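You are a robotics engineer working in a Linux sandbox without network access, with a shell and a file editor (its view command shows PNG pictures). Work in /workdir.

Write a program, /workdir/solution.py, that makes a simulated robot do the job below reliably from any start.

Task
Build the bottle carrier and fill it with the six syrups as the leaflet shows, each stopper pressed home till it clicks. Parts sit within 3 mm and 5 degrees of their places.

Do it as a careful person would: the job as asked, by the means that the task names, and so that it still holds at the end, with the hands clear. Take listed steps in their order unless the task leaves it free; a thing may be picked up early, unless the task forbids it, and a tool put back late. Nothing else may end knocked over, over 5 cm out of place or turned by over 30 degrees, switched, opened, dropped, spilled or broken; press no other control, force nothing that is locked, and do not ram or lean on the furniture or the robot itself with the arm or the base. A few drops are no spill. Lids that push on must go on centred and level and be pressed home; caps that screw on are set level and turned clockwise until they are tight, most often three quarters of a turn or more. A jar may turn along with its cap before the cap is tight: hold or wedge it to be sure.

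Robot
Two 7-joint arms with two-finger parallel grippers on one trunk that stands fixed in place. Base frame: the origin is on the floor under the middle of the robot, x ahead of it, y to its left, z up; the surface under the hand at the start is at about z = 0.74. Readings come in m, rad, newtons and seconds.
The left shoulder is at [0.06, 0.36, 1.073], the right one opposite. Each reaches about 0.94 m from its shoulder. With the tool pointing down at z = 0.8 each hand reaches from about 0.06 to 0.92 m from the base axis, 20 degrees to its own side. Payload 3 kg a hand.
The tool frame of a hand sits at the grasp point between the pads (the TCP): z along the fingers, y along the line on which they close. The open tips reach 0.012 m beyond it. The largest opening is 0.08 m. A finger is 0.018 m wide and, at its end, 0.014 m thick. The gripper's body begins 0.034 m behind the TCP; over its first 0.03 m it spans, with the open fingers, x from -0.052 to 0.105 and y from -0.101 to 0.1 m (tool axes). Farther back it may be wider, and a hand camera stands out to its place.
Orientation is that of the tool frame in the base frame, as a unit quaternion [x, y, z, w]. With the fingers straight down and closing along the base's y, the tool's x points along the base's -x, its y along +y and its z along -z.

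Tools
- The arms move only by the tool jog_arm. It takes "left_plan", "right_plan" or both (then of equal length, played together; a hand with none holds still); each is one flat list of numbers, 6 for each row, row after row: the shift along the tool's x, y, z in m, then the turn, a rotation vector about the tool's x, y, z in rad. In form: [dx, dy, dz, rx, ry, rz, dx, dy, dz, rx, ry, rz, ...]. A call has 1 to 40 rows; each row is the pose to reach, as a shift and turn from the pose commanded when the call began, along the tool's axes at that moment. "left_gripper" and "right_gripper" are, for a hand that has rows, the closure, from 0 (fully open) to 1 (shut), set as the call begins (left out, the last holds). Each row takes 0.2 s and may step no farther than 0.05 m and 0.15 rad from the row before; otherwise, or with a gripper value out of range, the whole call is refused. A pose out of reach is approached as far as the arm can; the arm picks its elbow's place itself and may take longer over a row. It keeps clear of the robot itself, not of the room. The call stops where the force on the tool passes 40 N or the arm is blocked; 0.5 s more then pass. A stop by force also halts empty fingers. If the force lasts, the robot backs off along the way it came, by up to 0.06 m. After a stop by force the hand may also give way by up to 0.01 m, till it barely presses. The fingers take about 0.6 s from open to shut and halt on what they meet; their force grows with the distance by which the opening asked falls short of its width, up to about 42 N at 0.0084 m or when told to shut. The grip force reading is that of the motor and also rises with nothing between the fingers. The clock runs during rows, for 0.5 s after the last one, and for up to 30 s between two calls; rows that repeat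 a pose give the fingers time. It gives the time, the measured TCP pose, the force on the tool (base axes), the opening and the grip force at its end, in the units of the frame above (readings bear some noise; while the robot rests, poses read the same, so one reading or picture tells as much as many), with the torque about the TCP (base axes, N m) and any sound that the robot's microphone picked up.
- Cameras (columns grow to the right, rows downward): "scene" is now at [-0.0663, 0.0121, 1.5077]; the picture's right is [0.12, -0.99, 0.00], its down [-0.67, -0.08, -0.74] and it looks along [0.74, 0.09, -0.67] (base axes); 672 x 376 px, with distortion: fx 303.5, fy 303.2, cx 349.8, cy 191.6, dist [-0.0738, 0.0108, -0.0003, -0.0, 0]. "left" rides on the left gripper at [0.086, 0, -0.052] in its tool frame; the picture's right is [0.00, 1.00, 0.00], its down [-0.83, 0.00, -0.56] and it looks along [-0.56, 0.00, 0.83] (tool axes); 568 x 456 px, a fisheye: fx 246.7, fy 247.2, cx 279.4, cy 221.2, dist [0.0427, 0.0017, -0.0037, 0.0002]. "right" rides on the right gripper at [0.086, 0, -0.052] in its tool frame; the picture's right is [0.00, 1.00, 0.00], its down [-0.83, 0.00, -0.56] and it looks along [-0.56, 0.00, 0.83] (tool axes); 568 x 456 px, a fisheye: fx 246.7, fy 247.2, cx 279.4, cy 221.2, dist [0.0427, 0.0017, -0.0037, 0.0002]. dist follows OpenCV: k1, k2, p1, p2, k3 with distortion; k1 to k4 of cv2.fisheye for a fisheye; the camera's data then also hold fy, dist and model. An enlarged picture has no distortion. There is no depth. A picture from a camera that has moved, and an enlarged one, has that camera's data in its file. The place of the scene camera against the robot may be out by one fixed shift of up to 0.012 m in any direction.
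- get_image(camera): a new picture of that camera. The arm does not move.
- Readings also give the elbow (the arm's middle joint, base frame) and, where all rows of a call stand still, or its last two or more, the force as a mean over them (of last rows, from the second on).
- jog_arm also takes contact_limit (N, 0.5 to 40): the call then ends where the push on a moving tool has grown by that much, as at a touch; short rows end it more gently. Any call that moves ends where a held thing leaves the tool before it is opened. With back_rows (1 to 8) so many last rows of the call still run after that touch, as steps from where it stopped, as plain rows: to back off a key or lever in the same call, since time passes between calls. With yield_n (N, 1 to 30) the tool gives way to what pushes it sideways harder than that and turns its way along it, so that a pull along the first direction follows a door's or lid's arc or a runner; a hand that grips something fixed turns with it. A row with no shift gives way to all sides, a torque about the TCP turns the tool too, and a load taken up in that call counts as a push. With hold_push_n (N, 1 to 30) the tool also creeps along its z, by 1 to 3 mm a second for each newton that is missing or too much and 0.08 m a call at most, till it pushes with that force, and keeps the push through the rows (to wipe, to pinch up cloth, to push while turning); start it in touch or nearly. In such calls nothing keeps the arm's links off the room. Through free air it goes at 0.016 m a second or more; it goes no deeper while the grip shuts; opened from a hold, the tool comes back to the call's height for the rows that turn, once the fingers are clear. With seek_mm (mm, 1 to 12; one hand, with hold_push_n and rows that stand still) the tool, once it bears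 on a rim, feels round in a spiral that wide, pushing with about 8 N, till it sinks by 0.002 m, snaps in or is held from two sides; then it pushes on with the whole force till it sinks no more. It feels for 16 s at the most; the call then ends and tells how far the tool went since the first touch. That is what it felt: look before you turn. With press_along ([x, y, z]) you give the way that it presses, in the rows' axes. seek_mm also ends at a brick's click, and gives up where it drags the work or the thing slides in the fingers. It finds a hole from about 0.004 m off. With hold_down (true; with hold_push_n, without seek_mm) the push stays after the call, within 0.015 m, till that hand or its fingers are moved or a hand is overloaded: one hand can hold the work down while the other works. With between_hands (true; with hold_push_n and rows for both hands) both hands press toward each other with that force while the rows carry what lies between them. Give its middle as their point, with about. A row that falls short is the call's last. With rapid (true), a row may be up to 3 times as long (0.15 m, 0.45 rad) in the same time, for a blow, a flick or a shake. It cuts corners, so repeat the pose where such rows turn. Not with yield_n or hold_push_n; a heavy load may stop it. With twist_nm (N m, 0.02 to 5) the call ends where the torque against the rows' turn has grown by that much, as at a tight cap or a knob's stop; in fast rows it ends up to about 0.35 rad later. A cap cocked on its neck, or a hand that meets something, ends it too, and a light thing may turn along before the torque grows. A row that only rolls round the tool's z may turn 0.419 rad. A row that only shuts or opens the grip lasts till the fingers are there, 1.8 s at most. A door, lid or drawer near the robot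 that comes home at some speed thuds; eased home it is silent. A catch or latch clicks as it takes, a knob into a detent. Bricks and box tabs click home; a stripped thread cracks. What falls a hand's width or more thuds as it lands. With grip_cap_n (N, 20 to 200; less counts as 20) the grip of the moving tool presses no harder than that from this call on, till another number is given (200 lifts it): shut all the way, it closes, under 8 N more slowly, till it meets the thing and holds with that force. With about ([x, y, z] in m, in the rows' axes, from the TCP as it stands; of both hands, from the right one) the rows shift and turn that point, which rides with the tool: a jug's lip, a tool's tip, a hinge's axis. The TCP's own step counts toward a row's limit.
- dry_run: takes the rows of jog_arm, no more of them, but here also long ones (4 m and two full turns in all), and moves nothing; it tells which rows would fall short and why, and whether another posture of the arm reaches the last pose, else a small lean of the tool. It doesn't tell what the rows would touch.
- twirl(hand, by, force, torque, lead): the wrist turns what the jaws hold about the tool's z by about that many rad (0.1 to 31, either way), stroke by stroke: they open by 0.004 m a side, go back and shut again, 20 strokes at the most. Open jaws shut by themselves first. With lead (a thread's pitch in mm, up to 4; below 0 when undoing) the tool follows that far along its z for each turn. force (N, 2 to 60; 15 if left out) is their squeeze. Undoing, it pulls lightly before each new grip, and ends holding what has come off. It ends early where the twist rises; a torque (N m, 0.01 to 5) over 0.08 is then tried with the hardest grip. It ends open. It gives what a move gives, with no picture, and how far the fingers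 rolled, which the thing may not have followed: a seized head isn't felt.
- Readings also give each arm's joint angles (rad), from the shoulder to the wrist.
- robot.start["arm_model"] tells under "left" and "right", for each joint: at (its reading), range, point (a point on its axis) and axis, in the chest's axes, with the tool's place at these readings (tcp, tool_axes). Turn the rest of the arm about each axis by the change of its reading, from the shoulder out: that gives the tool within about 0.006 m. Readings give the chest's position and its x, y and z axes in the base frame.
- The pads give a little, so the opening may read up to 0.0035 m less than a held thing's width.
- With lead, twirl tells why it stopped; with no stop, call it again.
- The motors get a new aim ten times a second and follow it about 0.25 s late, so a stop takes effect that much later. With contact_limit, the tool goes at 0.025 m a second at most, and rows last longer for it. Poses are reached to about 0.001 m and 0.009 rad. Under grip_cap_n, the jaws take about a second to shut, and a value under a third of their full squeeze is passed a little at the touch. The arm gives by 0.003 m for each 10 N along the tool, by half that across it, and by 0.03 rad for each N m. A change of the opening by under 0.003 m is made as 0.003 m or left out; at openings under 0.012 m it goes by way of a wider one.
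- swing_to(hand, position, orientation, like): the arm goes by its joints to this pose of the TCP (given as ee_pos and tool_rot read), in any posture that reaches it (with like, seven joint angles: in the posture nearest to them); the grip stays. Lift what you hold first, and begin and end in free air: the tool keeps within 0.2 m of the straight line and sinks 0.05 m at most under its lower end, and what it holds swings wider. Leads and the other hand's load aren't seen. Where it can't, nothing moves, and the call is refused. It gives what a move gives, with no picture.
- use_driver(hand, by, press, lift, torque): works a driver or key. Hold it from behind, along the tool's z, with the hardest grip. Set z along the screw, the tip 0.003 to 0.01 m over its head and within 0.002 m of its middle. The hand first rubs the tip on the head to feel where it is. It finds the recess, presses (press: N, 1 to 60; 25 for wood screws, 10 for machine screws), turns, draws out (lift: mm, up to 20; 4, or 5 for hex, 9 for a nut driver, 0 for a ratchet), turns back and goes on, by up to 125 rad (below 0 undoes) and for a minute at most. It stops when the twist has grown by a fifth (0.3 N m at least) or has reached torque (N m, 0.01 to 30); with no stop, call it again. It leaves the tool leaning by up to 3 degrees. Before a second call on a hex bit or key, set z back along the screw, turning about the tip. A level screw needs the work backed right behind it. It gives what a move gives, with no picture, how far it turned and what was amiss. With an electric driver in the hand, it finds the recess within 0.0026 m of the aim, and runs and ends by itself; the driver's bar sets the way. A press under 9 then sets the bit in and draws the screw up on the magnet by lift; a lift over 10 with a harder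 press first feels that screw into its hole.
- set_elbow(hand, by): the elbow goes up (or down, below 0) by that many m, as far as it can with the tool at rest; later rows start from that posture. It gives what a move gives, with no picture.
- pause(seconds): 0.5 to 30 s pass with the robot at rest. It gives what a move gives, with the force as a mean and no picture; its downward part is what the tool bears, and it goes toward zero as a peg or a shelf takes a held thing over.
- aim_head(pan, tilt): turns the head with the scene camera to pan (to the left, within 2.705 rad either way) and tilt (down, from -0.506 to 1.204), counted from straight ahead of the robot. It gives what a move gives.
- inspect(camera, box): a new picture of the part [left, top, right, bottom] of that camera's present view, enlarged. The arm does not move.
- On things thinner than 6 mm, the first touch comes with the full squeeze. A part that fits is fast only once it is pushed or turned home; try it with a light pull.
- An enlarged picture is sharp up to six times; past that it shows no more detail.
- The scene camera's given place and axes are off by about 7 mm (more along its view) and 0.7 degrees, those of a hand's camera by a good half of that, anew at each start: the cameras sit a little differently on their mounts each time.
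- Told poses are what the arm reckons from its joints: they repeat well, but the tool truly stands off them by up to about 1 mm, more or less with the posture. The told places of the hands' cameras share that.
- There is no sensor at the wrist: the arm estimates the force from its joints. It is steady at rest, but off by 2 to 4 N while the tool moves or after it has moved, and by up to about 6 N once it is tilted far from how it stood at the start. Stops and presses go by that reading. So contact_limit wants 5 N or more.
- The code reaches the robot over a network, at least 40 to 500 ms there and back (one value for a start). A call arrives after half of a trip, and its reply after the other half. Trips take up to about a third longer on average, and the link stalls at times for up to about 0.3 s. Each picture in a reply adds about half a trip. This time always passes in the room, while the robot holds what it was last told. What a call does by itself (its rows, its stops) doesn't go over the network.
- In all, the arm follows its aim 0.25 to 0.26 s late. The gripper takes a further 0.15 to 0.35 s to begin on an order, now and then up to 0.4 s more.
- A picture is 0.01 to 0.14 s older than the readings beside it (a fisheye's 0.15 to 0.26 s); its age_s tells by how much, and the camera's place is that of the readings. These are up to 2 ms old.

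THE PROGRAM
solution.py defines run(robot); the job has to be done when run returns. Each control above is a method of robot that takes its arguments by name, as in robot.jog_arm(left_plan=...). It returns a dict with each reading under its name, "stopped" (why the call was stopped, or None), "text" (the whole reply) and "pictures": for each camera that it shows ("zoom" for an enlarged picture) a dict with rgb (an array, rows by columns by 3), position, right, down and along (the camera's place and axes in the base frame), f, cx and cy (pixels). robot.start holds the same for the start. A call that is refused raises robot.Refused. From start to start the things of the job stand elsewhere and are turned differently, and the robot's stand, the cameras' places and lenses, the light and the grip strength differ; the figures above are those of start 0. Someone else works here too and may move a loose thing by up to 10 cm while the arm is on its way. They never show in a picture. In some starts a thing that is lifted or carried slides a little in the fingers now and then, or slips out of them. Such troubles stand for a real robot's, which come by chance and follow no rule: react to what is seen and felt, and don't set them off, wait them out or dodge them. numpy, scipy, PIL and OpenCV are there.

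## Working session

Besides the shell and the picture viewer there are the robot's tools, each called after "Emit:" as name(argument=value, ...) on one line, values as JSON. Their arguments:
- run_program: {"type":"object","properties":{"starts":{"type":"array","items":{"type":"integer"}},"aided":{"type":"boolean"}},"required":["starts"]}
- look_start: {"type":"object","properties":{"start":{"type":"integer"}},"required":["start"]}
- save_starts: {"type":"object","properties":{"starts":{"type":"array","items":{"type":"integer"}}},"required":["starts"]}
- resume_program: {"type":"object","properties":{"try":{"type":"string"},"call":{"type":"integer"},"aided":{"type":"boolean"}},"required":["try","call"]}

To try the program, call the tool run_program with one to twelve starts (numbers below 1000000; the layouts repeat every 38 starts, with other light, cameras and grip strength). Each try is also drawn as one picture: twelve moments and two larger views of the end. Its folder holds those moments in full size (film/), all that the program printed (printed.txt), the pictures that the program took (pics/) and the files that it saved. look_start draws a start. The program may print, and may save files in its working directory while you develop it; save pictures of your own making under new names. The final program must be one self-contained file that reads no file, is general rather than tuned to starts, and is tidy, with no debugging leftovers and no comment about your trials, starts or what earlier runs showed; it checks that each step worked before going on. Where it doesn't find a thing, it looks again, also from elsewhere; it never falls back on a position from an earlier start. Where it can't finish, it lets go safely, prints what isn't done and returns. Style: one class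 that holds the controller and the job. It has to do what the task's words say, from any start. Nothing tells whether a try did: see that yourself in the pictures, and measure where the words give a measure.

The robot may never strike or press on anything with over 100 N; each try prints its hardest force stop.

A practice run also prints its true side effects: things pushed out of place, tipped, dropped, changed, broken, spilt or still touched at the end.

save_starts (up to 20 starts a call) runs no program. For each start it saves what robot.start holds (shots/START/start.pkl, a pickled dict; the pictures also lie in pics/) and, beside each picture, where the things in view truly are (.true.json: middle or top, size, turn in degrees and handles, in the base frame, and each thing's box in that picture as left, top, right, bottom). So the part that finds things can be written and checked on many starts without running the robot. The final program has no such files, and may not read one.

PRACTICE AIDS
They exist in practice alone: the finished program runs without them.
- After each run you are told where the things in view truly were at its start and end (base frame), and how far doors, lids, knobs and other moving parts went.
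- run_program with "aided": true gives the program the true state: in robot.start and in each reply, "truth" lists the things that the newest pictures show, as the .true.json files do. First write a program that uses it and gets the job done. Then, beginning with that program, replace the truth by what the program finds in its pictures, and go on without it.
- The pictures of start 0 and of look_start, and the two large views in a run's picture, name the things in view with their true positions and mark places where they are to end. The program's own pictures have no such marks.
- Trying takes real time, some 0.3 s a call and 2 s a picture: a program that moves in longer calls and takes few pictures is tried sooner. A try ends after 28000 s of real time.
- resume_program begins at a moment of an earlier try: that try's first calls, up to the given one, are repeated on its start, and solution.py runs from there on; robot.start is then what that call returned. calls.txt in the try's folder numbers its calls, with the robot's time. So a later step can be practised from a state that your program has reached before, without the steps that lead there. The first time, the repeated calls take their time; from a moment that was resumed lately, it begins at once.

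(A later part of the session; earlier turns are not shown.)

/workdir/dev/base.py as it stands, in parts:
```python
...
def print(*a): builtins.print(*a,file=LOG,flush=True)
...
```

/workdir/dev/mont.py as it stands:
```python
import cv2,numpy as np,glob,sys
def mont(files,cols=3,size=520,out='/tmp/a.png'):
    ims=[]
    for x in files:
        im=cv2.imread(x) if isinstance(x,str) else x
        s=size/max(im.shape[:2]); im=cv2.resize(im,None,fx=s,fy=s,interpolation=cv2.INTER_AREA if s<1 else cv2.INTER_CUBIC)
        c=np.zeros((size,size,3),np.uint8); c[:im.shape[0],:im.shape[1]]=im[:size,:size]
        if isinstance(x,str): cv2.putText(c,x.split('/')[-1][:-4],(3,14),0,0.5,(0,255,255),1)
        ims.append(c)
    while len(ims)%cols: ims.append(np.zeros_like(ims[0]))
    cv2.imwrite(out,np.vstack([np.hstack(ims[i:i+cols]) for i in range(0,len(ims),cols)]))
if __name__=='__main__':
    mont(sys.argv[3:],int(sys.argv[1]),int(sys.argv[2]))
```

View /tmp/a.png

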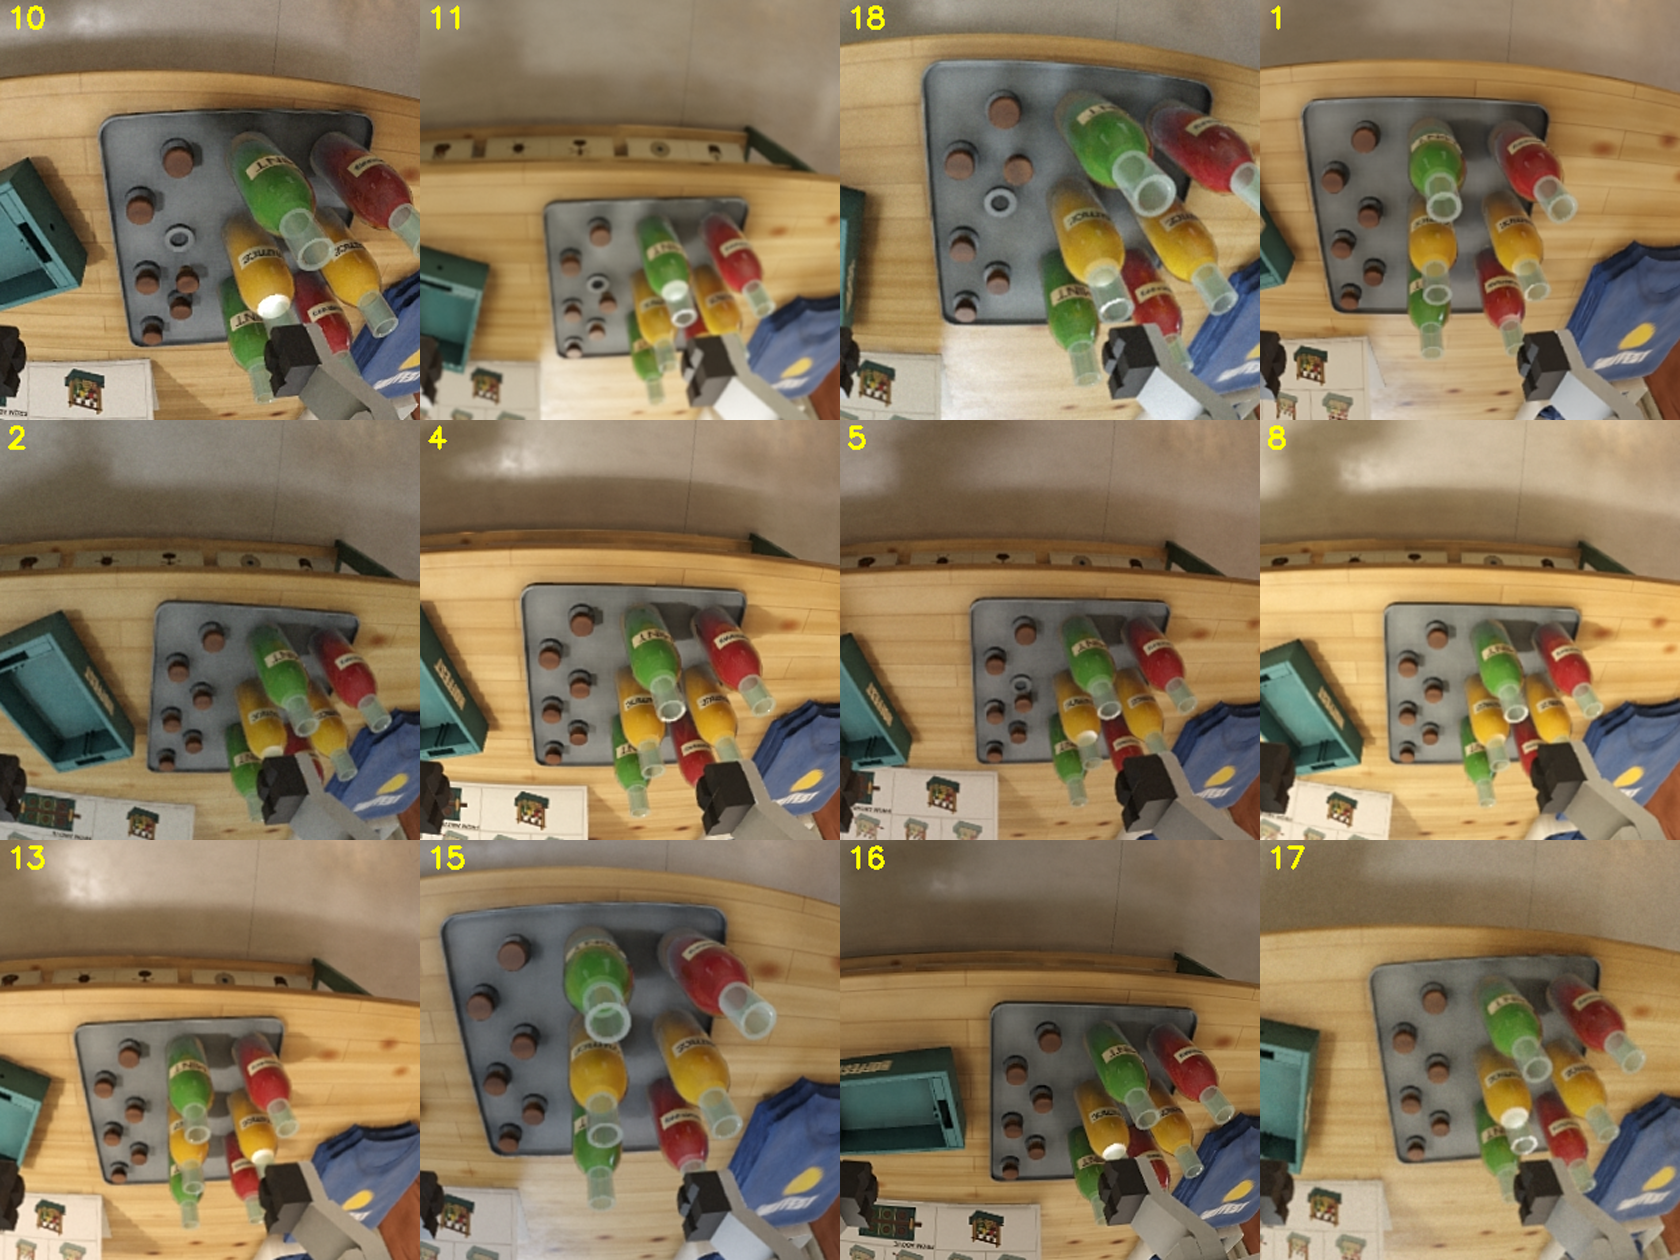

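```bash
cd /workdir; cat > dev/fit0.py <<'EOF'
import numpy as np, cv2, pickle
from scipy.spatial.transform import Rotation as Rot
from scipy.optimize import least_squares
from scipy.ndimage import map_coordinates
def rv(w): return Rot.from_rotvec(w).as_matrix()
A=np.arctan2(0.5622,0.8271)
CP=np.array([0.086,0,-0.052]); CR=np.column_stack([[0,1,0],[-np.cos(A),0,-np.sin(A)],[-np.sin(A),0,np.cos(A)]])
class V:
    def __init__(s,z,pose):
        s.img=cv2.GaussianBlur(z['rgb'].astype(np.float32),(0,0),0.8); s.rgb=z['rgb']; s.f,s.cx,s.cy=z['f'],z['cx'],z['cy']
        Rc=np.column_stack([z['right'],z['down'],z['along']]); u,_,vt=np.linalg.svd(Rc); Rc=u@vt
        s.R=Rc@CR.T; s.p=np.array(z['position'])-s.R@CP; s.pose=pose
    def cam(s,cal): return s.p+s.R@(CP+cal[:3]), s.R@rv(cal[3:])@CR
    def proj(s,P,cal):
        c,R=s.cam(cal); q=(P-c)@R; return s.f*q[:,:2]/q[:,2:]+[s.cx,s.cy]
def hidden(P,eye,boxes,eps=0.0008):
    h=np.zeros(len(P),bool); D=eye-P; D[np.abs(D)<1e-9]=1e-9
    for lo,hi in boxes:
        a=(np.array(lo)+eps-P)/D; b=(np.array(hi)-eps-P)/D
        t0=np.minimum(a,b).max(1); t1=np.maximum(a,b).min(1); h|=(t1>np.maximum(t0,0))&(t0<1)
    return h
def search(v,uv,t,w):
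    n=np.column_stack([-t[:,1],t[:,0]]); s=np.arange(-w-1,w+1.01,0.5)
    prof=0
    for a in(-2,-1,0,1,2):
        X=(uv+a*t)[:,None,:]+s[None,:,None]*n[:,None,:]
        prof=prof+cv2.remap(v.img,X[...,0].astype(np.float32),X[...,1].astype(np.float32),cv2.INTER_LINEAR,borderMode=cv2.BORDER_REPLICATE)/5
    g=np.linalg.norm(prof[:,2:]-prof[:,:-2],axis=2); s=s[1:-1]
    pk=(g[:,1:-1]>=g[:,:-2])&(g[:,1:-1]>g[:,2:]); sc=np.where(pk,g[:,1:-1]*np.exp(-(s[1:-1]/w)**2*0.7),0)
    i=sc.argmax(1)+1; r=np.arange(len(uv)); a,b,c=g[r,i-1],g[r,i],g[r,i+1]
    off=s[i]+0.5*np.clip(0.5*(a-c)/(a-2*b+c-1e-9),-.5,.5)
    H,W=v.img.shape[:2]; ok=(sc.max(1)>1.5)&(uv[:,0]>3)&(uv[:,0]<W-4)&(uv[:,1]>3)&(uv[:,1]<H-4)
    return uv+off[:,None]*n,n,ok,b
def segs(E,ns):
    P=[];T=[]
    for (a,b),n in zip(E,ns):
        a=np.array(a,float);b=np.array(b,float); u=(np.arange(n)+.5)/n; P.append(a+u[:,None]*(b-a)); T.append(np.tile((b-a)/np.linalg.norm(b-a),(n,1)))
    return np.vstack(P),np.vstack(T)
def draw(v,uv,ok=None,k=2):
    im=cv2.resize(cv2.cvtColor(v.rgb,cv2.COLOR_RGB2BGR),None,fx=k,fy=k,interpolation=cv2.INTER_CUBIC)
    for i,p in enumerate(uv):
        if np.abs(p).max()<3000: cv2.circle(im,(int(round((p[0]+.5)*k-.5)),int(round((p[1]+.5)*k-.5))),1,(0,0,255) if ok is None or ok[i] else (255,0,0),-1)
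    return im
EOF
cat > dev/cal1.py <<'EOF'
import sys; sys.path.insert(0,'dev')
from fit0 import *
from mont import mont
names='L W H iw il s0 s1 sw fl Lb Wb'.split()
g0=np.array([118,69,60,62,93.5,96.5,110,26,6,118,69.])
def model(g):
    L,W,H,iw,il,s0,s1,sw,fl,Lb,Wb=g/1000; E=[]
    for s in(1,-1):
        E+=[((-.11,s*W,H),(.11,s*W,H)),((s*L,-.06,H),(s*L,.06,H)),((-.088,s*iw,H),(.088,s*iw,H)),((s*il,-.058,H),(s*il,.058,H)),
            ((s*s0,-.022,H),(s*s0,.022,H)),((s*s1,-.022,H),(s*s1,.022,H)),((s*.099,sw,H),(s*.108,sw,H)),((s*.099,-sw,H),(s*.108,-sw,H)),
            ((-.11,s*Wb,0),(.11,s*Wb,0)),((s*Lb,-.06,0),(s*Lb,.06,0)),((-.08,s*iw,fl),(.08,s*iw,fl))]
        for t in(1,-1): E+=[((s*Lb,t*Wb,.005),(s*Lb,t*Wb,.055))]
    ns=[30,20,24,18,10,10,4,4,30,20,10,8,8]*2
    return segs(E,ns)+(np.repeat(np.arange(len(ns))%13,ns),)
BOX=[((-.118,.062,0),(.118,.069,.06)),((-.118,-.069,0),(.118,-.062,.06)),((.0935,-.069,0),(.118,.069,.0595)),((-.118,-.069,0),(-.0935,.069,.0595)),((-.118,-.069,0),(.118,.069,.006))]
sets=[]
for s,tr in((1,(0.711,0.013,17)),(16,(0.714,0.118,96))):
    D=pickle.load(open(f'runs/006_start{s}/cal.pkl','rb'))
    for h in('right','left'):
        sets.append(dict(v=[V(r['zoom'],r['pose']) for r in D[h]['crate']],x=np.r_[np.zeros(6),tr[0],tr[1],0.74,np.radians(tr[2])],name=(s,h)))
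def world(P,x): return P@rv([0,0,x[9]]).T+x[6:9]
g=g0.copy()
for it,w in enumerate([25,25,15,10,6,4,3,3,2.5,2.5]):
    P,T,K=model(g); C=[]
    for S in sets:
        x=S['x']; cs=[]
        for v in S['v']:
            eye=(v.cam(x[:6])[0]-x[6:9])@rv([0,0,x[9]]); vis=~hidden(P,eye,BOX)
            if w>8: vis&=np.isin(K,[0,1,8,9,11,12])
            uv=v.proj(world(P,x),x[:6]); t=v.proj(world(P+T*1e-4,x),x[:6])-uv; t/=np.linalg.norm(t,axis=1)[:,None]
            q,n,ok,b=search(v,uv,t,w); ok&=vis; cs.append((ok,q[ok],n[ok],np.minimum(b[ok]/8,1)))
        C.append(cs)
    def res(y):
        gg=y[:len(g)] if it>4 else g; P=model(gg)[0]; out=[(y[:len(g)]-g0)*np.array([.1,.1,30,.1,.1,.1,.1,.1,.1,30,30])]
        for i,(S,cs) in enumerate(zip(sets,C)):
            x=y[len(g)+10*i:][:10]; Pw=world(P,x)
            for v,(ok,q,n,wt) in zip(S['v'],cs): out.append(((v.proj(Pw[ok],x[:6])-q)*n).sum(1)*wt)
        return np.concatenate(out)
    r=least_squares(res,np.r_[g,np.concatenate([S['x'] for S in sets])],loss='cauchy',f_scale=max(0.6,w/4),x_scale='jac',max_nfev=12)
    g=r.x[:len(g)]
    for i,S in enumerate(sets): S['x']=r.x[len(g)+10*i:][:10]
    print(w,np.median(np.abs(r.fun)).round(3))
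print(dict(zip(names,g.round(2))))
for S in sets: print(S['name'],(S['x'][:9]*1000).round(2),np.degrees(S['x'][9]).round(2))
pickle.dump({S['name']:S['x'] for S in sets},open('dev/cal1.pkl','wb'))
S=sets[0]; P=model(g)[0]
mont([draw(v,v.proj(world(P,S['x']),S['x'][:6])[c[0]]) for v,c in list(zip(S['v'],C[0]))[:4]],2,800)
EOF
python3 dev/cal1.py
```

```text
25 3.961
25 3.479
15 1.906
10 1.432
6 1.415
4 0.887
3 0.66
3 0.624
2.5 0.541
2.5 0.535
{'L': np.float64(117.85), 'W': np.float64(69.32), 'H': np.float64(60.94), 'iw': np.float64(61.02), 'il': np.float64(94.73), 's0': np.float64(99.28), 's1': np.float64(110.13), 'sw': np.float64(24.35), 'fl': np.float64(10.88), 'Lb': np.float64(118.94), 'Wb': np.float64(70.42)}
(1, 'right') [ -2.47   2.46  -8.84   3.73  28.49  -8.77 714.03  19.6  731.37] 17.95
(1, 'left') [  8.14   1.68 -31.25   2.95   9.41 -28.27 713.17  17.75 748.01] 18.89
(16, 'right') [  6.71  16.18  10.82  35.19 -10.47  17.16 717.74 119.07 717.2 ] 95.19
(16, 'left') [ 11.53  -6.31 -12.67  -8.64  -3.37 -12.72 717.87 116.38 724.87] 97.33
```

View /tmp/a.png

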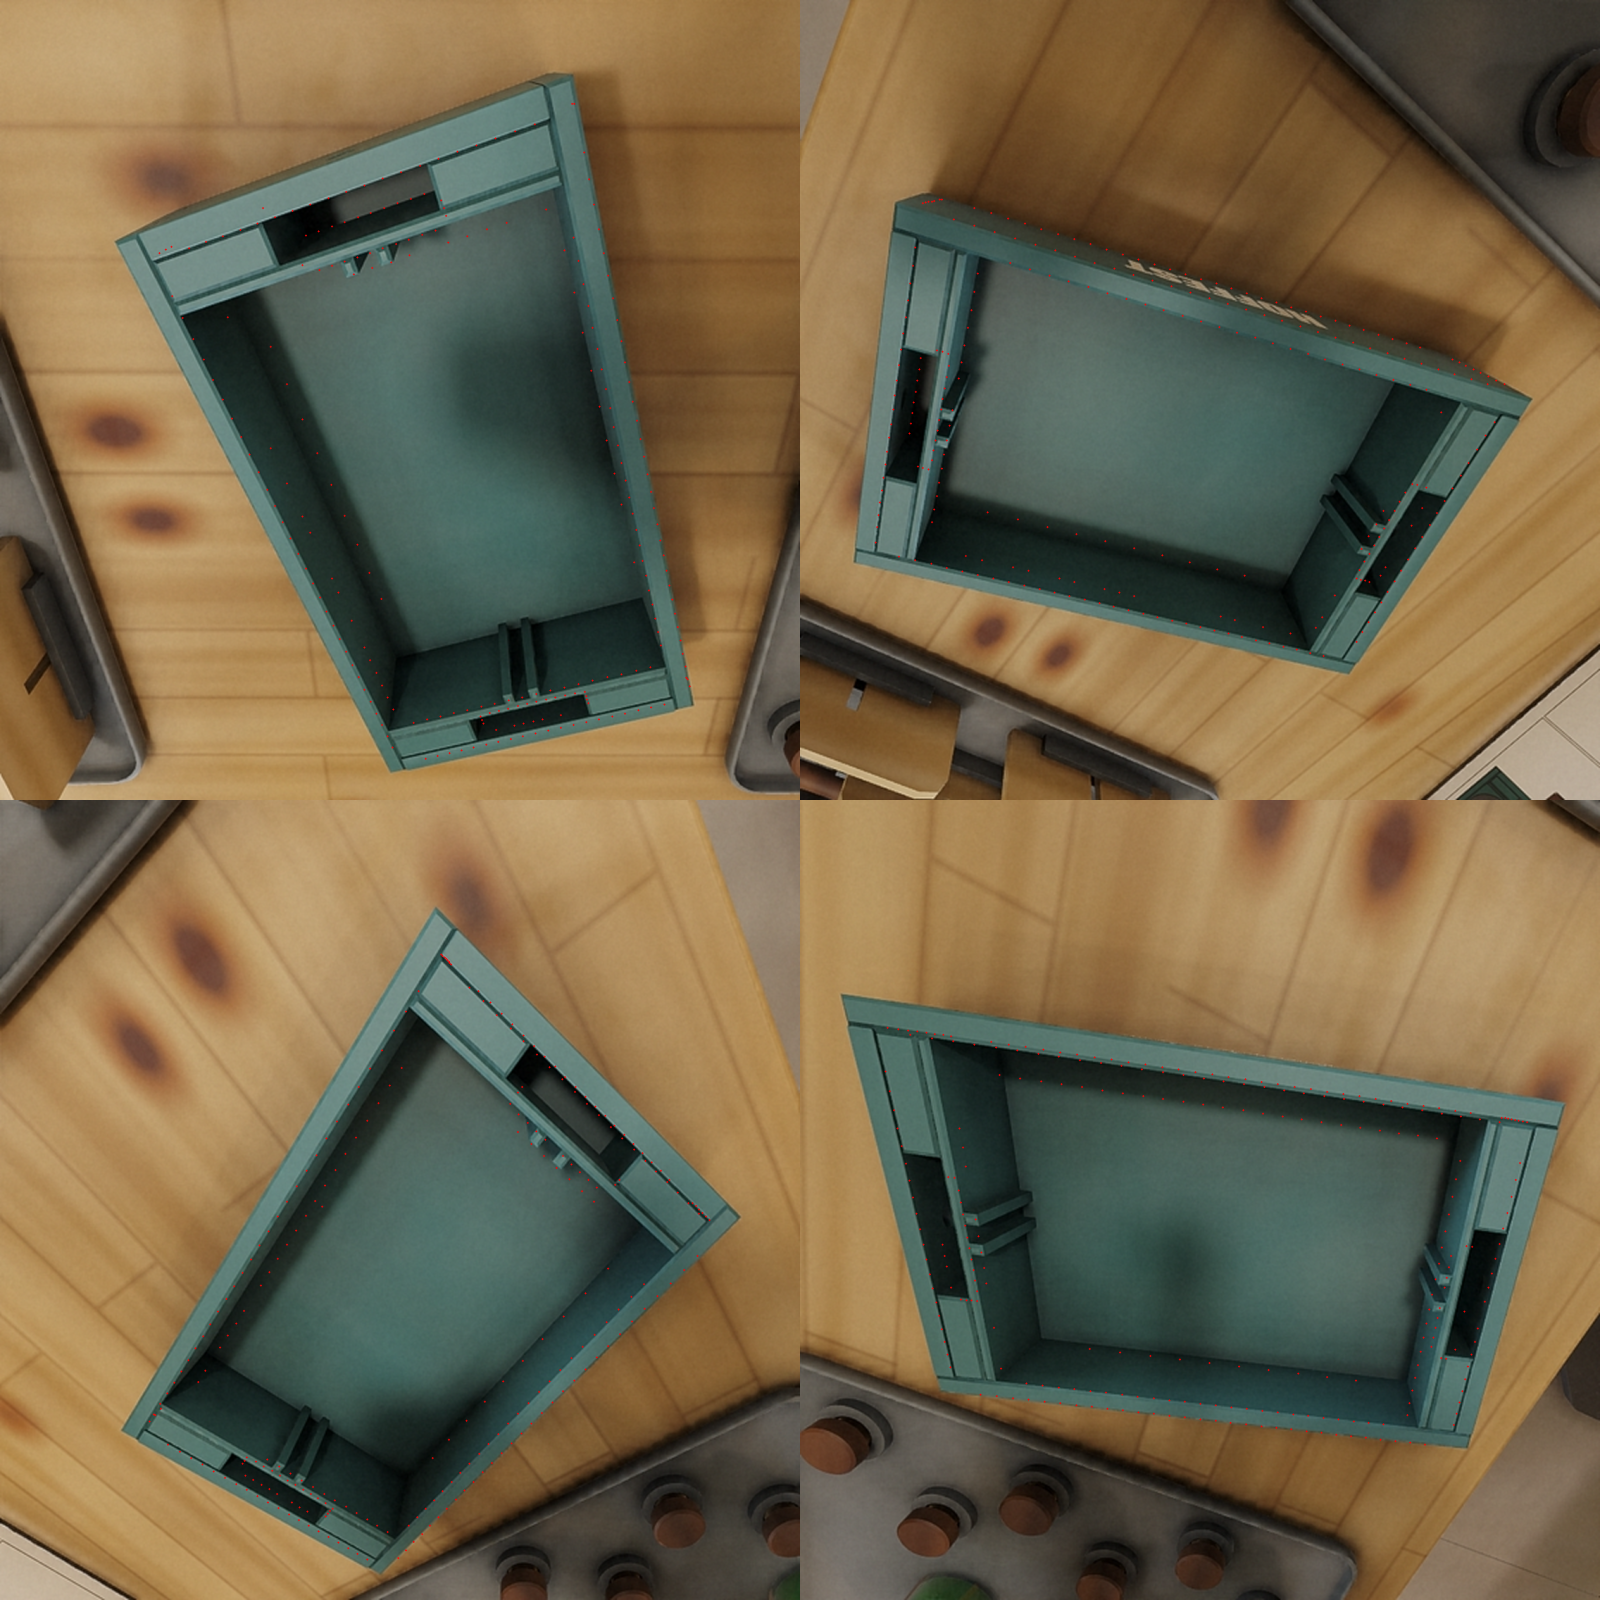

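```bash
cd /workdir; cat > dev/cal1.py <<'EOF'
import sys; sys.path.insert(0,'dev')
from fit0 import *
from mont import mont
names='L W H iw il s0 s1 sw fl Lb Wb'.split()
g0=np.array([118,69,60,61.5,93.5,96.5,110,26,6,118,69.])
def model(g):
    L,W,H,iw,il,s0,s1,sw,fl,Lb,Wb=g/1000; E=[]
    for s in(1,-1):
        E+=[((-.11,s*W,H),(.11,s*W,H)),((s*L,-.06,H),(s*L,.06,H)),((-.088,s*iw,H),(.088,s*iw,H)),((s*il,-.058,H),(s*il,.058,H)),
            ((s*s0,-.022,H),(s*s0,.022,H)),((s*s1,-.022,H),(s*s1,.022,H)),((s*.099,sw,H),(s*.108,sw,H)),((s*.099,-sw,H),(s*.108,-sw,H)),
            ((-.11,s*Wb,0),(.11,s*Wb,0)),((s*Lb,-.06,0),(s*Lb,.06,0)),((-.08,s*iw,fl),(.08,s*iw,fl))]
        for t in(1,-1): E+=[((s*Lb,t*Wb,.005),(s*Lb,t*Wb,.055))]
    ns=[30,20,24,18,10,10,4,4,30,20,10,8,8]*2
    return segs(E,ns)+(np.repeat(np.arange(len(ns))%13,ns),)
BOX=[((-.118,.062,0),(.118,.069,.06)),((-.118,-.069,0),(.118,-.062,.06)),((.0935,-.069,0),(.118,.069,.0595)),((-.118,-.069,0),(-.0935,.069,.0595)),((-.118,-.069,0),(.118,.069,.006))]
sets=[]
for s,tr in((1,(0.711,0.013,17)),(16,(0.714,0.118,96))):
    D=pickle.load(open(f'runs/006_start{s}/cal.pkl','rb'))
    for h in('right','left'):
        sets.append(dict(v=[V(r['zoom'],r['pose']) for r in D[h]['crate']],x=np.r_[np.zeros(6),tr[0],tr[1],0.74,np.radians(tr[2])],name=(s,h)))
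def world(P,x): return P@rv([0,0,x[9]]).T+x[6:9]
corners=np.array([[a*.118,b*.069,c] for a in(1,-1) for b in(1,-1) for c in(0,.06)])
th=np.linspace(0,2*np.pi,60,endpoint=False); DD=np.column_stack([np.cos(th),np.sin(th)])
for S in sets:
    sup=[]
    for v in S['v']:
        im=v.img; m=((im[...,1]-im[...,0])/(im.sum(2)+20)>0.02)&(im[...,2]>0.7*im[...,1])
        n,lab,st,_=cv2.connectedComponentsWithStats(cv2.morphologyEx(m.astype(np.uint8),cv2.MORPH_OPEN,np.ones((3,3))))
        k=1+st[1:,4].argmax(); ys,xs=np.nonzero(lab==k); sup.append((np.column_stack([xs,ys])@DD.T).max(0))
    r=least_squares(lambda x:np.concatenate([(v.proj(world(corners,x),x[:6])@DD.T).max(0)-s for v,s in zip(S['v'],sup)]),S['x'],loss='cauchy',f_scale=2,x_scale='jac')
    S['x']=r.x; print(S['name'],(S['x'][:9]*1000).round(2),np.degrees(S['x'][9]).round(2),np.median(np.abs(r.fun)))
g=g0.copy()
for it,w in enumerate([4,4,3,5,4,3,2.5,2.5]):
    P,T,K=model(g); C=[]
    for S in sets:
        x=S['x']; cs=[]
        for v in S['v']:
            eye=(v.cam(x[:6])[0]-x[6:9])@rv([0,0,x[9]]); vis=~hidden(P,eye,BOX)
            if it<3: vis&=np.isin(K,[0,1,8,9,11,12])
            uv=v.proj(world(P,x),x[:6]); t=v.proj(world(P+T*1e-4,x),x[:6])-uv; t/=np.linalg.norm(t,axis=1)[:,None]
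            q,n,ok,b=search(v,uv,t,w); ok&=vis; cs.append((ok,q[ok],n[ok],np.minimum(b[ok]/20,1)))
        C.append(cs)
    def res(y):
        gg=y[:len(g)]; P=model(gg)[0]; out=[(y[:len(g)]-g0)*np.array([.1,.1,.1,.1,.1,.1,.1,.1,.1,.1,.1])]
        for i,(S,cs) in enumerate(zip(sets,C)):
            x=y[len(g)+10*i:][:10]; Pw=world(P,x)
            for v,(ok,q,n,wt) in zip(S['v'],cs): out.append(((v.proj(Pw[ok],x[:6])-q)*n).sum(1)*wt)
        return np.concatenate(out)
    r=least_squares(res,np.r_[g,np.concatenate([S['x'] for S in sets])],loss='cauchy',f_scale=max(0.6,w/4),x_scale='jac',max_nfev=12)
    g=r.x[:len(g)]
    for i,S in enumerate(sets): S['x']=r.x[len(g)+10*i:][:10]
    print(w,np.median(np.abs(r.fun)).round(3))
print(dict(zip(names,g.round(2).tolist())))
for S in sets: print(S['name'],(S['x'][:9]*1000).round(2),np.degrees(S['x'][9]).round(2))
pickle.dump({S['name']:S['x'] for S in sets},open('dev/cal1.pkl','wb'))
S=sets[0]; P=model(g)[0]
mont([draw(v,v.proj(world(P,S['x']),S['x'][:6])[c[0]]) for v,c in list(zip(S['v'],C[0]))[2:4]],2,900)
EOF
python3 dev/cal1.py
```

```text
(1, 'right') [ -0.88   1.07  -0.84  -0.92   3.55   1.03 711.33  14.32 743.19] 17.38 0.716506146531799
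(1, 'left') [  2.64   1.14  -7.2   -5.43   7.95  -5.05 711.37  12.39 740.27] 17.42 0.6825296790555342
(16, 'right') [-3.5600e+00 -3.1000e-01  5.0000e-02 -1.3400e+00  2.2800e+00 -4.9000e-01
  7.1466e+02  1.1705e+02  7.4013e+02] 96.34 0.8249509180129522
(16, 'left') [ 3.8600e+00  1.8000e-01 -1.5620e+01 -6.1200e+00  7.8300e+00  4.5400e+00
  7.1421e+02  1.1852e+02  7.4211e+02] 96.36 0.7715107608581349
4 0.365
4 0.295
3 0.157
5 0.334
4 0.283
3 0.237
2.5 0.221
2.5 0.216
{'L': 117.96, 'W': 68.9, 'H': 58.13, 'iw': 60.83, 'il': 92.83, 's0': 96.5, 's1': 110.0, 'sw': 26.0, 'fl': 7.3, 'Lb': 117.71, 'Wb': 68.86}
(1, 'right') [ -1.65   0.91   5.64  -0.75   3.23  -0.98 710.98  14.56 741.17] 17.49
(1, 'left') [  2.03   1.21  -1.57  -4.86   7.01  -6.76 710.98  12.77 739.4 ] 17.5
(16, 'right') [-3.0900e+00 -2.7000e-01  5.5100e+00 -1.6800e+00 -1.6800e+00 -7.0000e-02
  7.1385e+02  1.1703e+02  7.3968e+02] 96.36
(16, 'left') [ 4.6200e+00 -1.3000e-01 -7.8200e+00 -5.9000e+00  2.4800e+00  2.7500e+00
  7.1342e+02  1.1845e+02  7.3955e+02] 96.52
```

View /tmp/a.png

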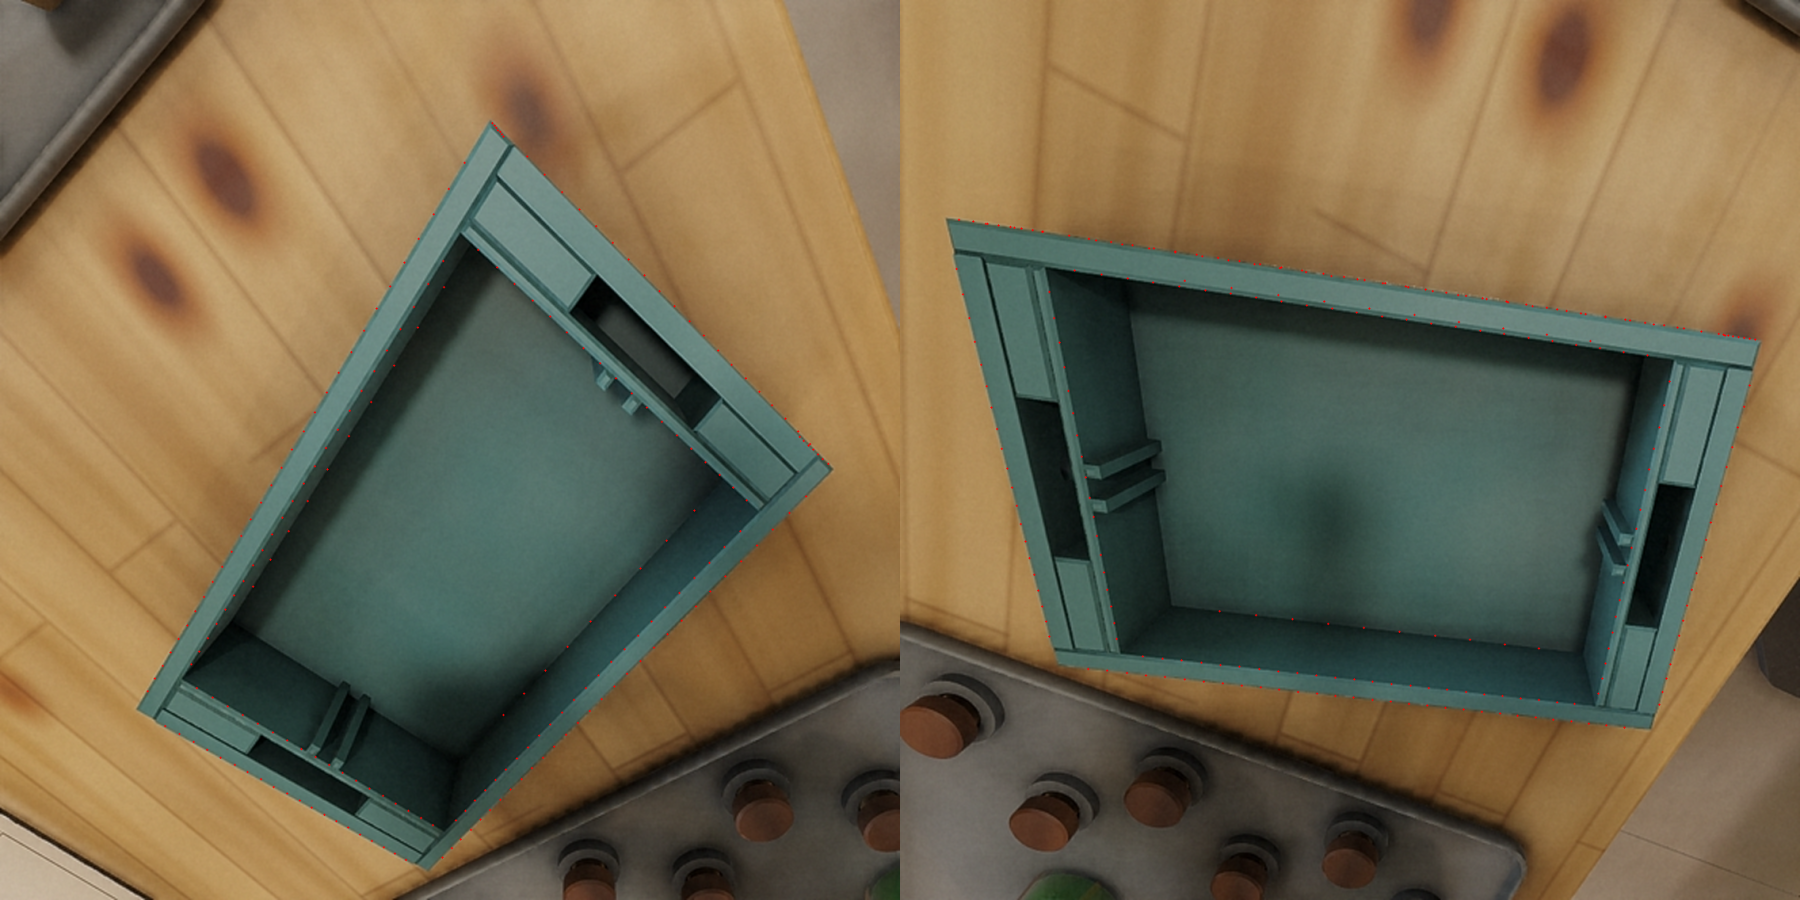

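```bash
cd /workdir; cat > dev/grid.py <<'EOF'
import cv2,numpy as np
def grid(im,k=1.6,step=50,box=None):
    x0,y0=(0,0) if box is None else box[:2]
    if box is not None: im=im[box[1]:box[3],box[0]:box[2]]
    o=cv2.resize(im,None,fx=k,fy=k,interpolation=cv2.INTER_CUBIC)
    for x in range(-(-x0//step)*step,x0+im.shape[1],step):
        X=int((x-x0+.5)*k); cv2.putText(o,str(x),(X+2,12),0,0.4,(0,255,255),1)
        for y in range(-(-y0//step)*step,y0+im.shape[0],step):
            Y=int((y-y0+.5)*k); cv2.drawMarker(o,(X,Y),(0,255,255),cv2.MARKER_CROSS,7); cv2.putText(o,str(y),(2,Y-2),0,0.4,(0,255,255),1)
    return o
EOF
python3 -c "
import sys; sys.path.insert(0,'dev')
from grid import *
a=[grid(cv2.imread(f'runs/006_start1/pics/{n}_zoom.png')) for n in ('033','030')]
cv2.imwrite('/tmp/a.png',np.hstack(a))"
```

```text
(no output)
```

View /tmp/a.png

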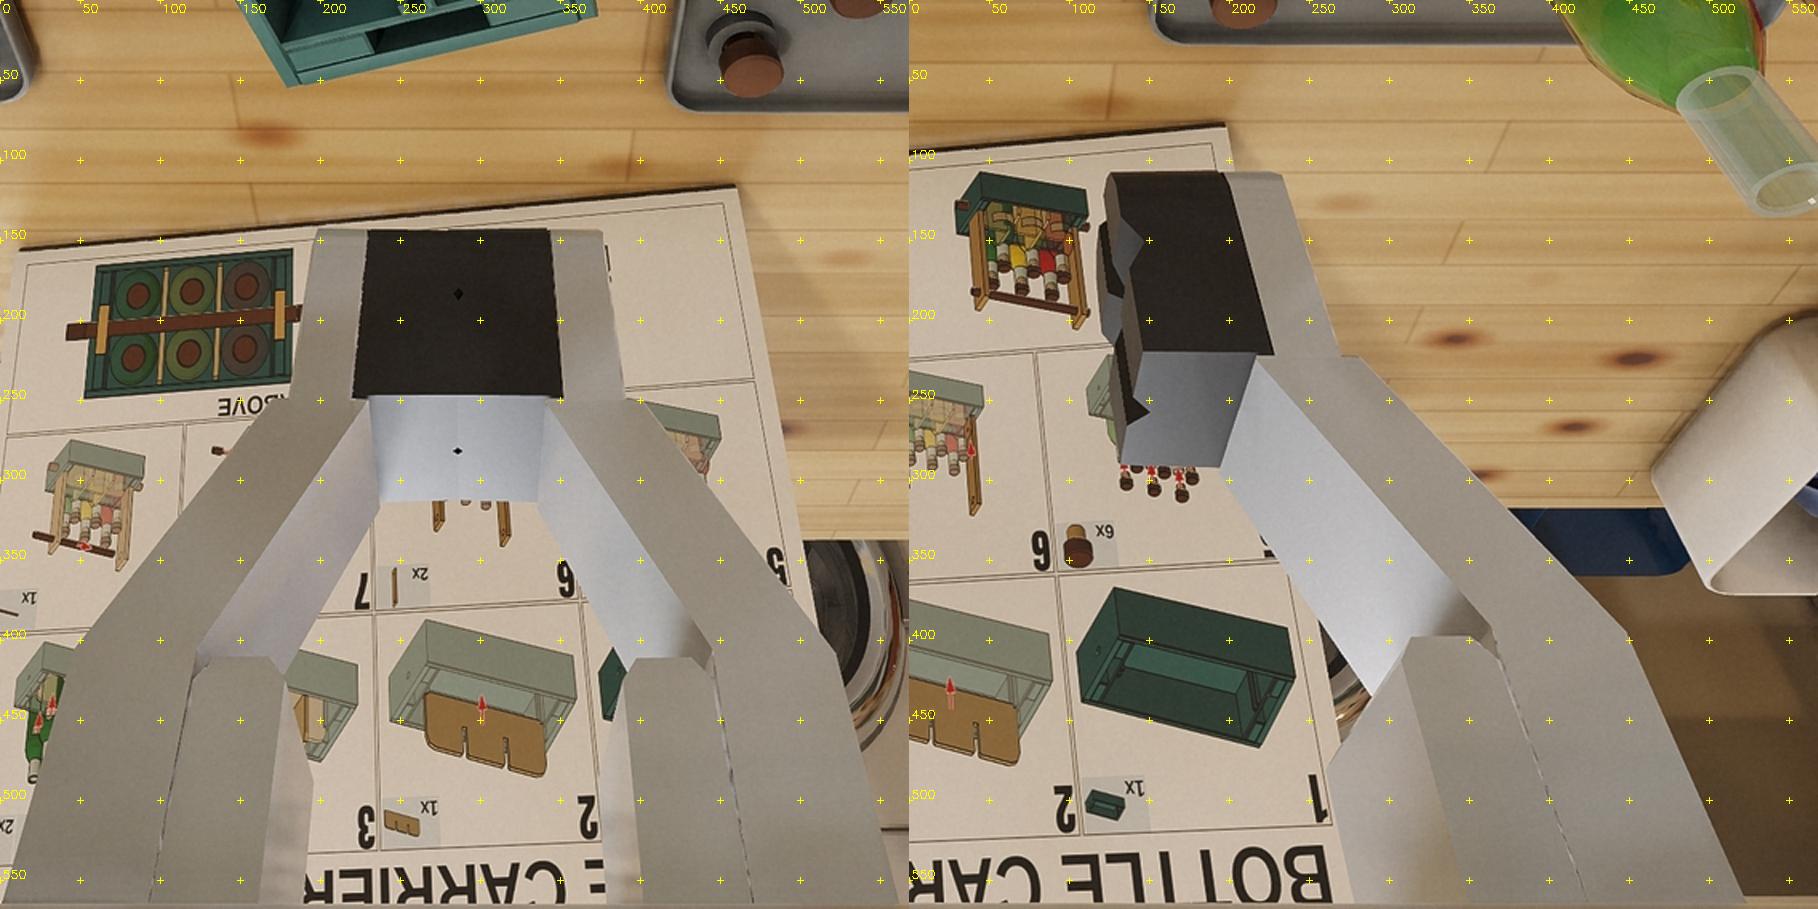

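```bash
cd /workdir; cat > dev/cal2.py <<'EOF'
import sys; sys.path.insert(0,'dev')
from fit0 import *
from mont import mont
np.set_printoptions(suppress=True,linewidth=160)
X=pickle.load(open('dev/cal1.pkl','rb'))
sets=[]
for s in(1,16):
    D=pickle.load(open(f'runs/006_start{s}/cal.pkl','rb'))
    for h in('right','left'):
        fv=[]
        for r in D[h]['fingers']:
            for z,sg in zip(r['zooms'],((1,),(-1,)) if len(r['zooms'])==2 else ((1,-1),)):
                v=V(z,r['pose']); v.R=np.eye(3); v.p=np.zeros(3); v.gap=r['gap']; v.sg=sg; fv.append(v)
        sets.append(dict(f=fv,v=[V(r['zoom'],r['pose']) for r in D[h]['crate']],x=X[(s,h)].copy(),name=(s,h)))
px=dict(A=(126.9,107.5,8.7),B=(197.5,107.5,8.7),C=(227.5,221.3,8.7),D=(145,219.4,8.7),E=(132.5,290,-8.7),F=(195,291.9,-8.7),G=(216.9,223.8,8.7),H=(363,390.6,10),
 I=(233.8,109,8.7),J=(268.8,221.3,8.7),K=(280.6,222.5,8.7),L=(449.4,393.8,10),M=(522.5,559.4,10.4),N=(197.5,298.8,-8.7),O=(289.4,434.4,-10))
v=sets[0]['f'][4]; c,R=v.cam(sets[0]['x'][:6]); names=list(px); V0=[]
for k in names:
    u,w,x=px[k]; d=R@[(u-v.cx)/v.f,(w-v.cy)/v.f,1]; P=c+d*(x/1000-c[0])/d[0]; P[1]-=v.gap/2; V0.append(P*1000)
V0=np.array(V0); print(dict(zip(names,V0.round(1).tolist())))
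ED=['AB','BC','CD','EF','BI','IJ','KL','LM','GH','NO']; NS=[8,12,10,8,4,10,20,14,18,14]
def fm(Vx):
    E=[]
    for e in ED:
        a,b=Vx[names.index(e[0])]/1000,Vx[names.index(e[1])]/1000; E.append((a+.12*(b-a),b-.12*(b-a)))
    return segs(E,NS)
def place(P,v,T=False):
    return np.vstack([(P+(0 if T else np.array([0,v.gap/2,0])))*[1,s,1] for s in v.sg])
# coarse: camera shift by edge score
P,T=fm(V0)
for S in sets:
    G=[]
    for v in S['f'][4:]:
        im=cv2.GaussianBlur(v.img,(0,0),2); gx=cv2.Sobel(im,-1,1,0); gy=cv2.Sobel(im,-1,0,1)
        uv=v.proj(place(P,v),S['x'][:6]); t=v.proj(place(P+1e-4*T,v),S['x'][:6])-uv; t/=np.linalg.norm(t,axis=1)[:,None]; G.append((v,gx,gy,t))
    best=(-1,None)
    for dx in np.arange(-3,3.1,.4):
      for dz in np.arange(-5,5.1,.4):
       for dy in (-.8,-.4,0,.4,.8):
        cal=S['x'][:6]+np.array([dx,dy,dz,0,0,0])/1000; sc=0
        for v,gx,gy,t in G:
            uv=np.clip(v.proj(place(P,v),cal).round().astype(int),0,567)
            sc+=np.sqrt(np.linalg.norm(-gx[uv[:,1],uv[:,0]]*t[:,1:]+gy[uv[:,1],uv[:,0]]*t[:,:1],axis=1)).sum()
        if sc>best[0]: best=(sc,cal)
    print(S['name'],(best[1]-S['x'][:6])*1000); S['x0']=S['x'].copy(); S['x'][:6]=best[1]
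def cm():
    L,W,H=.118,.069,.059; E=[]
    for s in(1,-1):
        E+=[((-.11,s*W,H),(.11,s*W,H)),((s*L,-.06,H),(s*L,.06,H)),((-.11,s*W,0.001),(.11,s*W,0.001)),((s*L,-.06,0.001),(s*L,.06,0.001))]
    return segs(E,[30,20]*4)
def world(P,x): return P@rv([0,0,x[9]]).T+x[6:9]
CPt,CT=cm()
for S in sets:
    x=S['x0']; S['cc']=[]
    for v in S['v']:
        eye=(v.cam(x[:6])[0]-x[6:9])@rv([0,0,x[9]]); box=[((-.118,-.069,.001),(.118,.069,.059))]
        out=CPt+0.004*np.sign(CPt-[0,0,.03])*(np.abs(CT)<.5)
        # silhouette edges only
        n1=np.where(np.abs(CT[:,:1])>.5,[0,1,0],[1,0,0])*np.sign(CPt); n2=np.array([0,0,1])*np.sign(CPt-[0,0,.03])
        vis=((eye-CPt)*n1).sum(1)*((eye-CPt)*n2).sum(1)<0
        uv=v.proj(world(CPt,x),x[:6]); t=v.proj(world(CPt+CT*1e-4,x),x[:6])-uv; t/=np.linalg.norm(t,axis=1)[:,None]
        q,n,ok,b=search(v,uv,t,4); ok&=vis; S['cc'].append((ok,q[ok],n[ok]))
Vx=V0.copy(); nv=V0.size
for it,w in enumerate([10,8,6,4,3,3,2.5]):
    P,T=fm(Vx)
    for S in sets:
        S['fc']=[]
        for v in S['f']:
            uv=v.proj(place(P,v),S['x'][:6]); t=v.proj(place(P+1e-4*T,v),S['x'][:6])-uv; t/=np.linalg.norm(t,axis=1)[:,None]
            q,n,ok,b=search(v,uv,t,w); ok&=place(P,v)[:,1]*np.repeat(v.sg,len(P))>0.0005; S['fc'].append((ok,q[ok],n[ok],np.minimum(b[ok]/10,1)))
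    def res(y):
        W=y[:nv].reshape(-1,3); P=fm(W)[0]; g=dict(zip(names,W))
        out=[(W-V0).ravel()*0.2,5*np.array([g['D'][0]+g['E'][0],g['D'][2]-g['E'][2],g['C'][0]+g['F'][0],g['C'][2]-g['F'][2],g['A'][0]-g['B'][0],g['C'][0]-g['D'][0]])]
        for i,S in enumerate(sets):
            x=y[nv+10*i:][:10]; Pw=world(CPt,x); out.append([(x[8]-.74)*1000*1.5])
            for v,(ok,q,n) in zip(S['v'],S['cc']): out.append(((v.proj(Pw[ok],x[:6])-q)*n).sum(1)*0.25)
            for v,(ok,q,n,wt) in zip(S['f'],S['fc']): out.append(((v.proj(place(P,v)[ok],x[:6])-q)*n).sum(1)*wt)
        return np.concatenate(out)
    r=least_squares(res,np.r_[Vx.ravel(),np.concatenate([S['x'] for S in sets])],loss='soft_l1' if it<2 else 'cauchy',f_scale=max(0.6,w/5),x_scale='jac',max_nfev=15)
    Vx=r.x[:nv].reshape(-1,3)
    for i,S in enumerate(sets): S['x']=r.x[nv+10*i:][:10]
    print(w,np.median(np.abs(r.fun)).round(3))
print(dict(zip(names,Vx.round(2).tolist())))
for S in sets:
    x=S['x']; print(S['name'],(x[:9]*1000).round(2),np.degrees(x[9]).round(2),'crate px',[round(float(np.median(np.abs(((v.proj(world(CPt,x)[ok],x[:6])-q)*n).sum(1)))),2) for v,(ok,q,n) in zip(S['v'],S['cc'])])
pickle.dump({S['name']:S['x'] for S in sets},open('dev/cal2.pkl','wb'))
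P=fm(Vx)[0]
mont([draw(v,v.proj(place(P,v),S['x'][:6])) for S,v in((sets[0],sets[0]['f'][0]),(sets[3],sets[3]['f'][6]))],2,800)
EOF
time python3 dev/cal2.py
```

```text
{'A': [8.7, -0.2, 9.0], 'B': [8.7, 9.2, 9.0], 'C': [8.7, 9.2, -6.2], 'D': [8.7, -0.2, -6.0], 'E': [-8.7, 0.1, -5.9], 'F': [-8.7, 8.1, -6.1], 'G': [8.7, 7.9, -6.5], 'H': [10.0, 17.2, -22.6], 'I': [8.7, 14.0, 8.8], 'J': [8.7, 13.9, -6.2], 'K': [8.7, 15.3, -6.3], 'L': [10.0, 25.1, -22.9], 'M': [10.4, 24.9, -33.7], 'N': [-8.7, 8.3, -6.9], 'O': [-10.0, 15.8, -20.3]}
(1, 'right') [ 0.2  0.  -0.2  0.   0.   0. ]
(1, 'left') [-0.2  0.4 -0.2  0.   0.   0. ]
(16, 'right') [-0.6  0.  -1.   0.   0.   0. ]
(16, 'left') [-0.6  0.  -0.2  0.   0.   0. ]
10 0.28
8 0.242
6 0.194
4 0.164
3 0.155
3 0.15
2.5 0.144
{'A': [7.42, 0.13, 9.7], 'B': [10.03, 8.11, 7.8], 'C': [10.23, 8.06, -7.39], 'D': [9.52, 7.32, -7.0], 'E': [-9.51, 54.36, -6.93], 'F': [-10.22, 110.98, -7.38], 'G': [10.17, 5.97, -6.25], 'H': [11.4, 15.37, -22.57], 'I': [7.57, 14.41, 9.7], 'J': [7.56, 14.5, -6.28], 'K': [7.68, 16.15, -6.6], 'L': [9.21, 25.23, -22.51], 'M': [36.62, 16.91, -46.34], 'N': [-7.23, 7.0, -7.99], 'O': [-8.53, 14.62, -21.16]}
(1, 'right') [ -1.73   0.86   5.33  -0.37   3.23  -2.68 711.27  14.73 740.63] 17.59 crate px [0.37, 0.32, 0.23, 0.48, 0.28, 0.41, 0.4]
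(1, 'left') [  1.88   1.6   -2.23  -3.73   8.05  -5.19 711.09  12.63 738.85] 17.42 crate px [0.17, 0.39, 0.43, 0.19, 0.51, 0.45, 0.17]
(16, 'right') [ -3.89  -0.05   3.86  -1.83   1.82   1.67 713.71 116.97 739.87] 96.28 crate px [0.47, 0.18, 0.5, 0.44, 0.74, 0.33, 0.38]
(16, 'left') [  3.5    0.24  -8.41  -5.34   7.06   5.72 713.35 118.17 738.44] 96.33 crate px [0.36, 0.32, 0.3, 0.33, 0.2, 0.53, 0.38]
real	0m20.820s
user	0m33.915s
sys	0m0.376s
```

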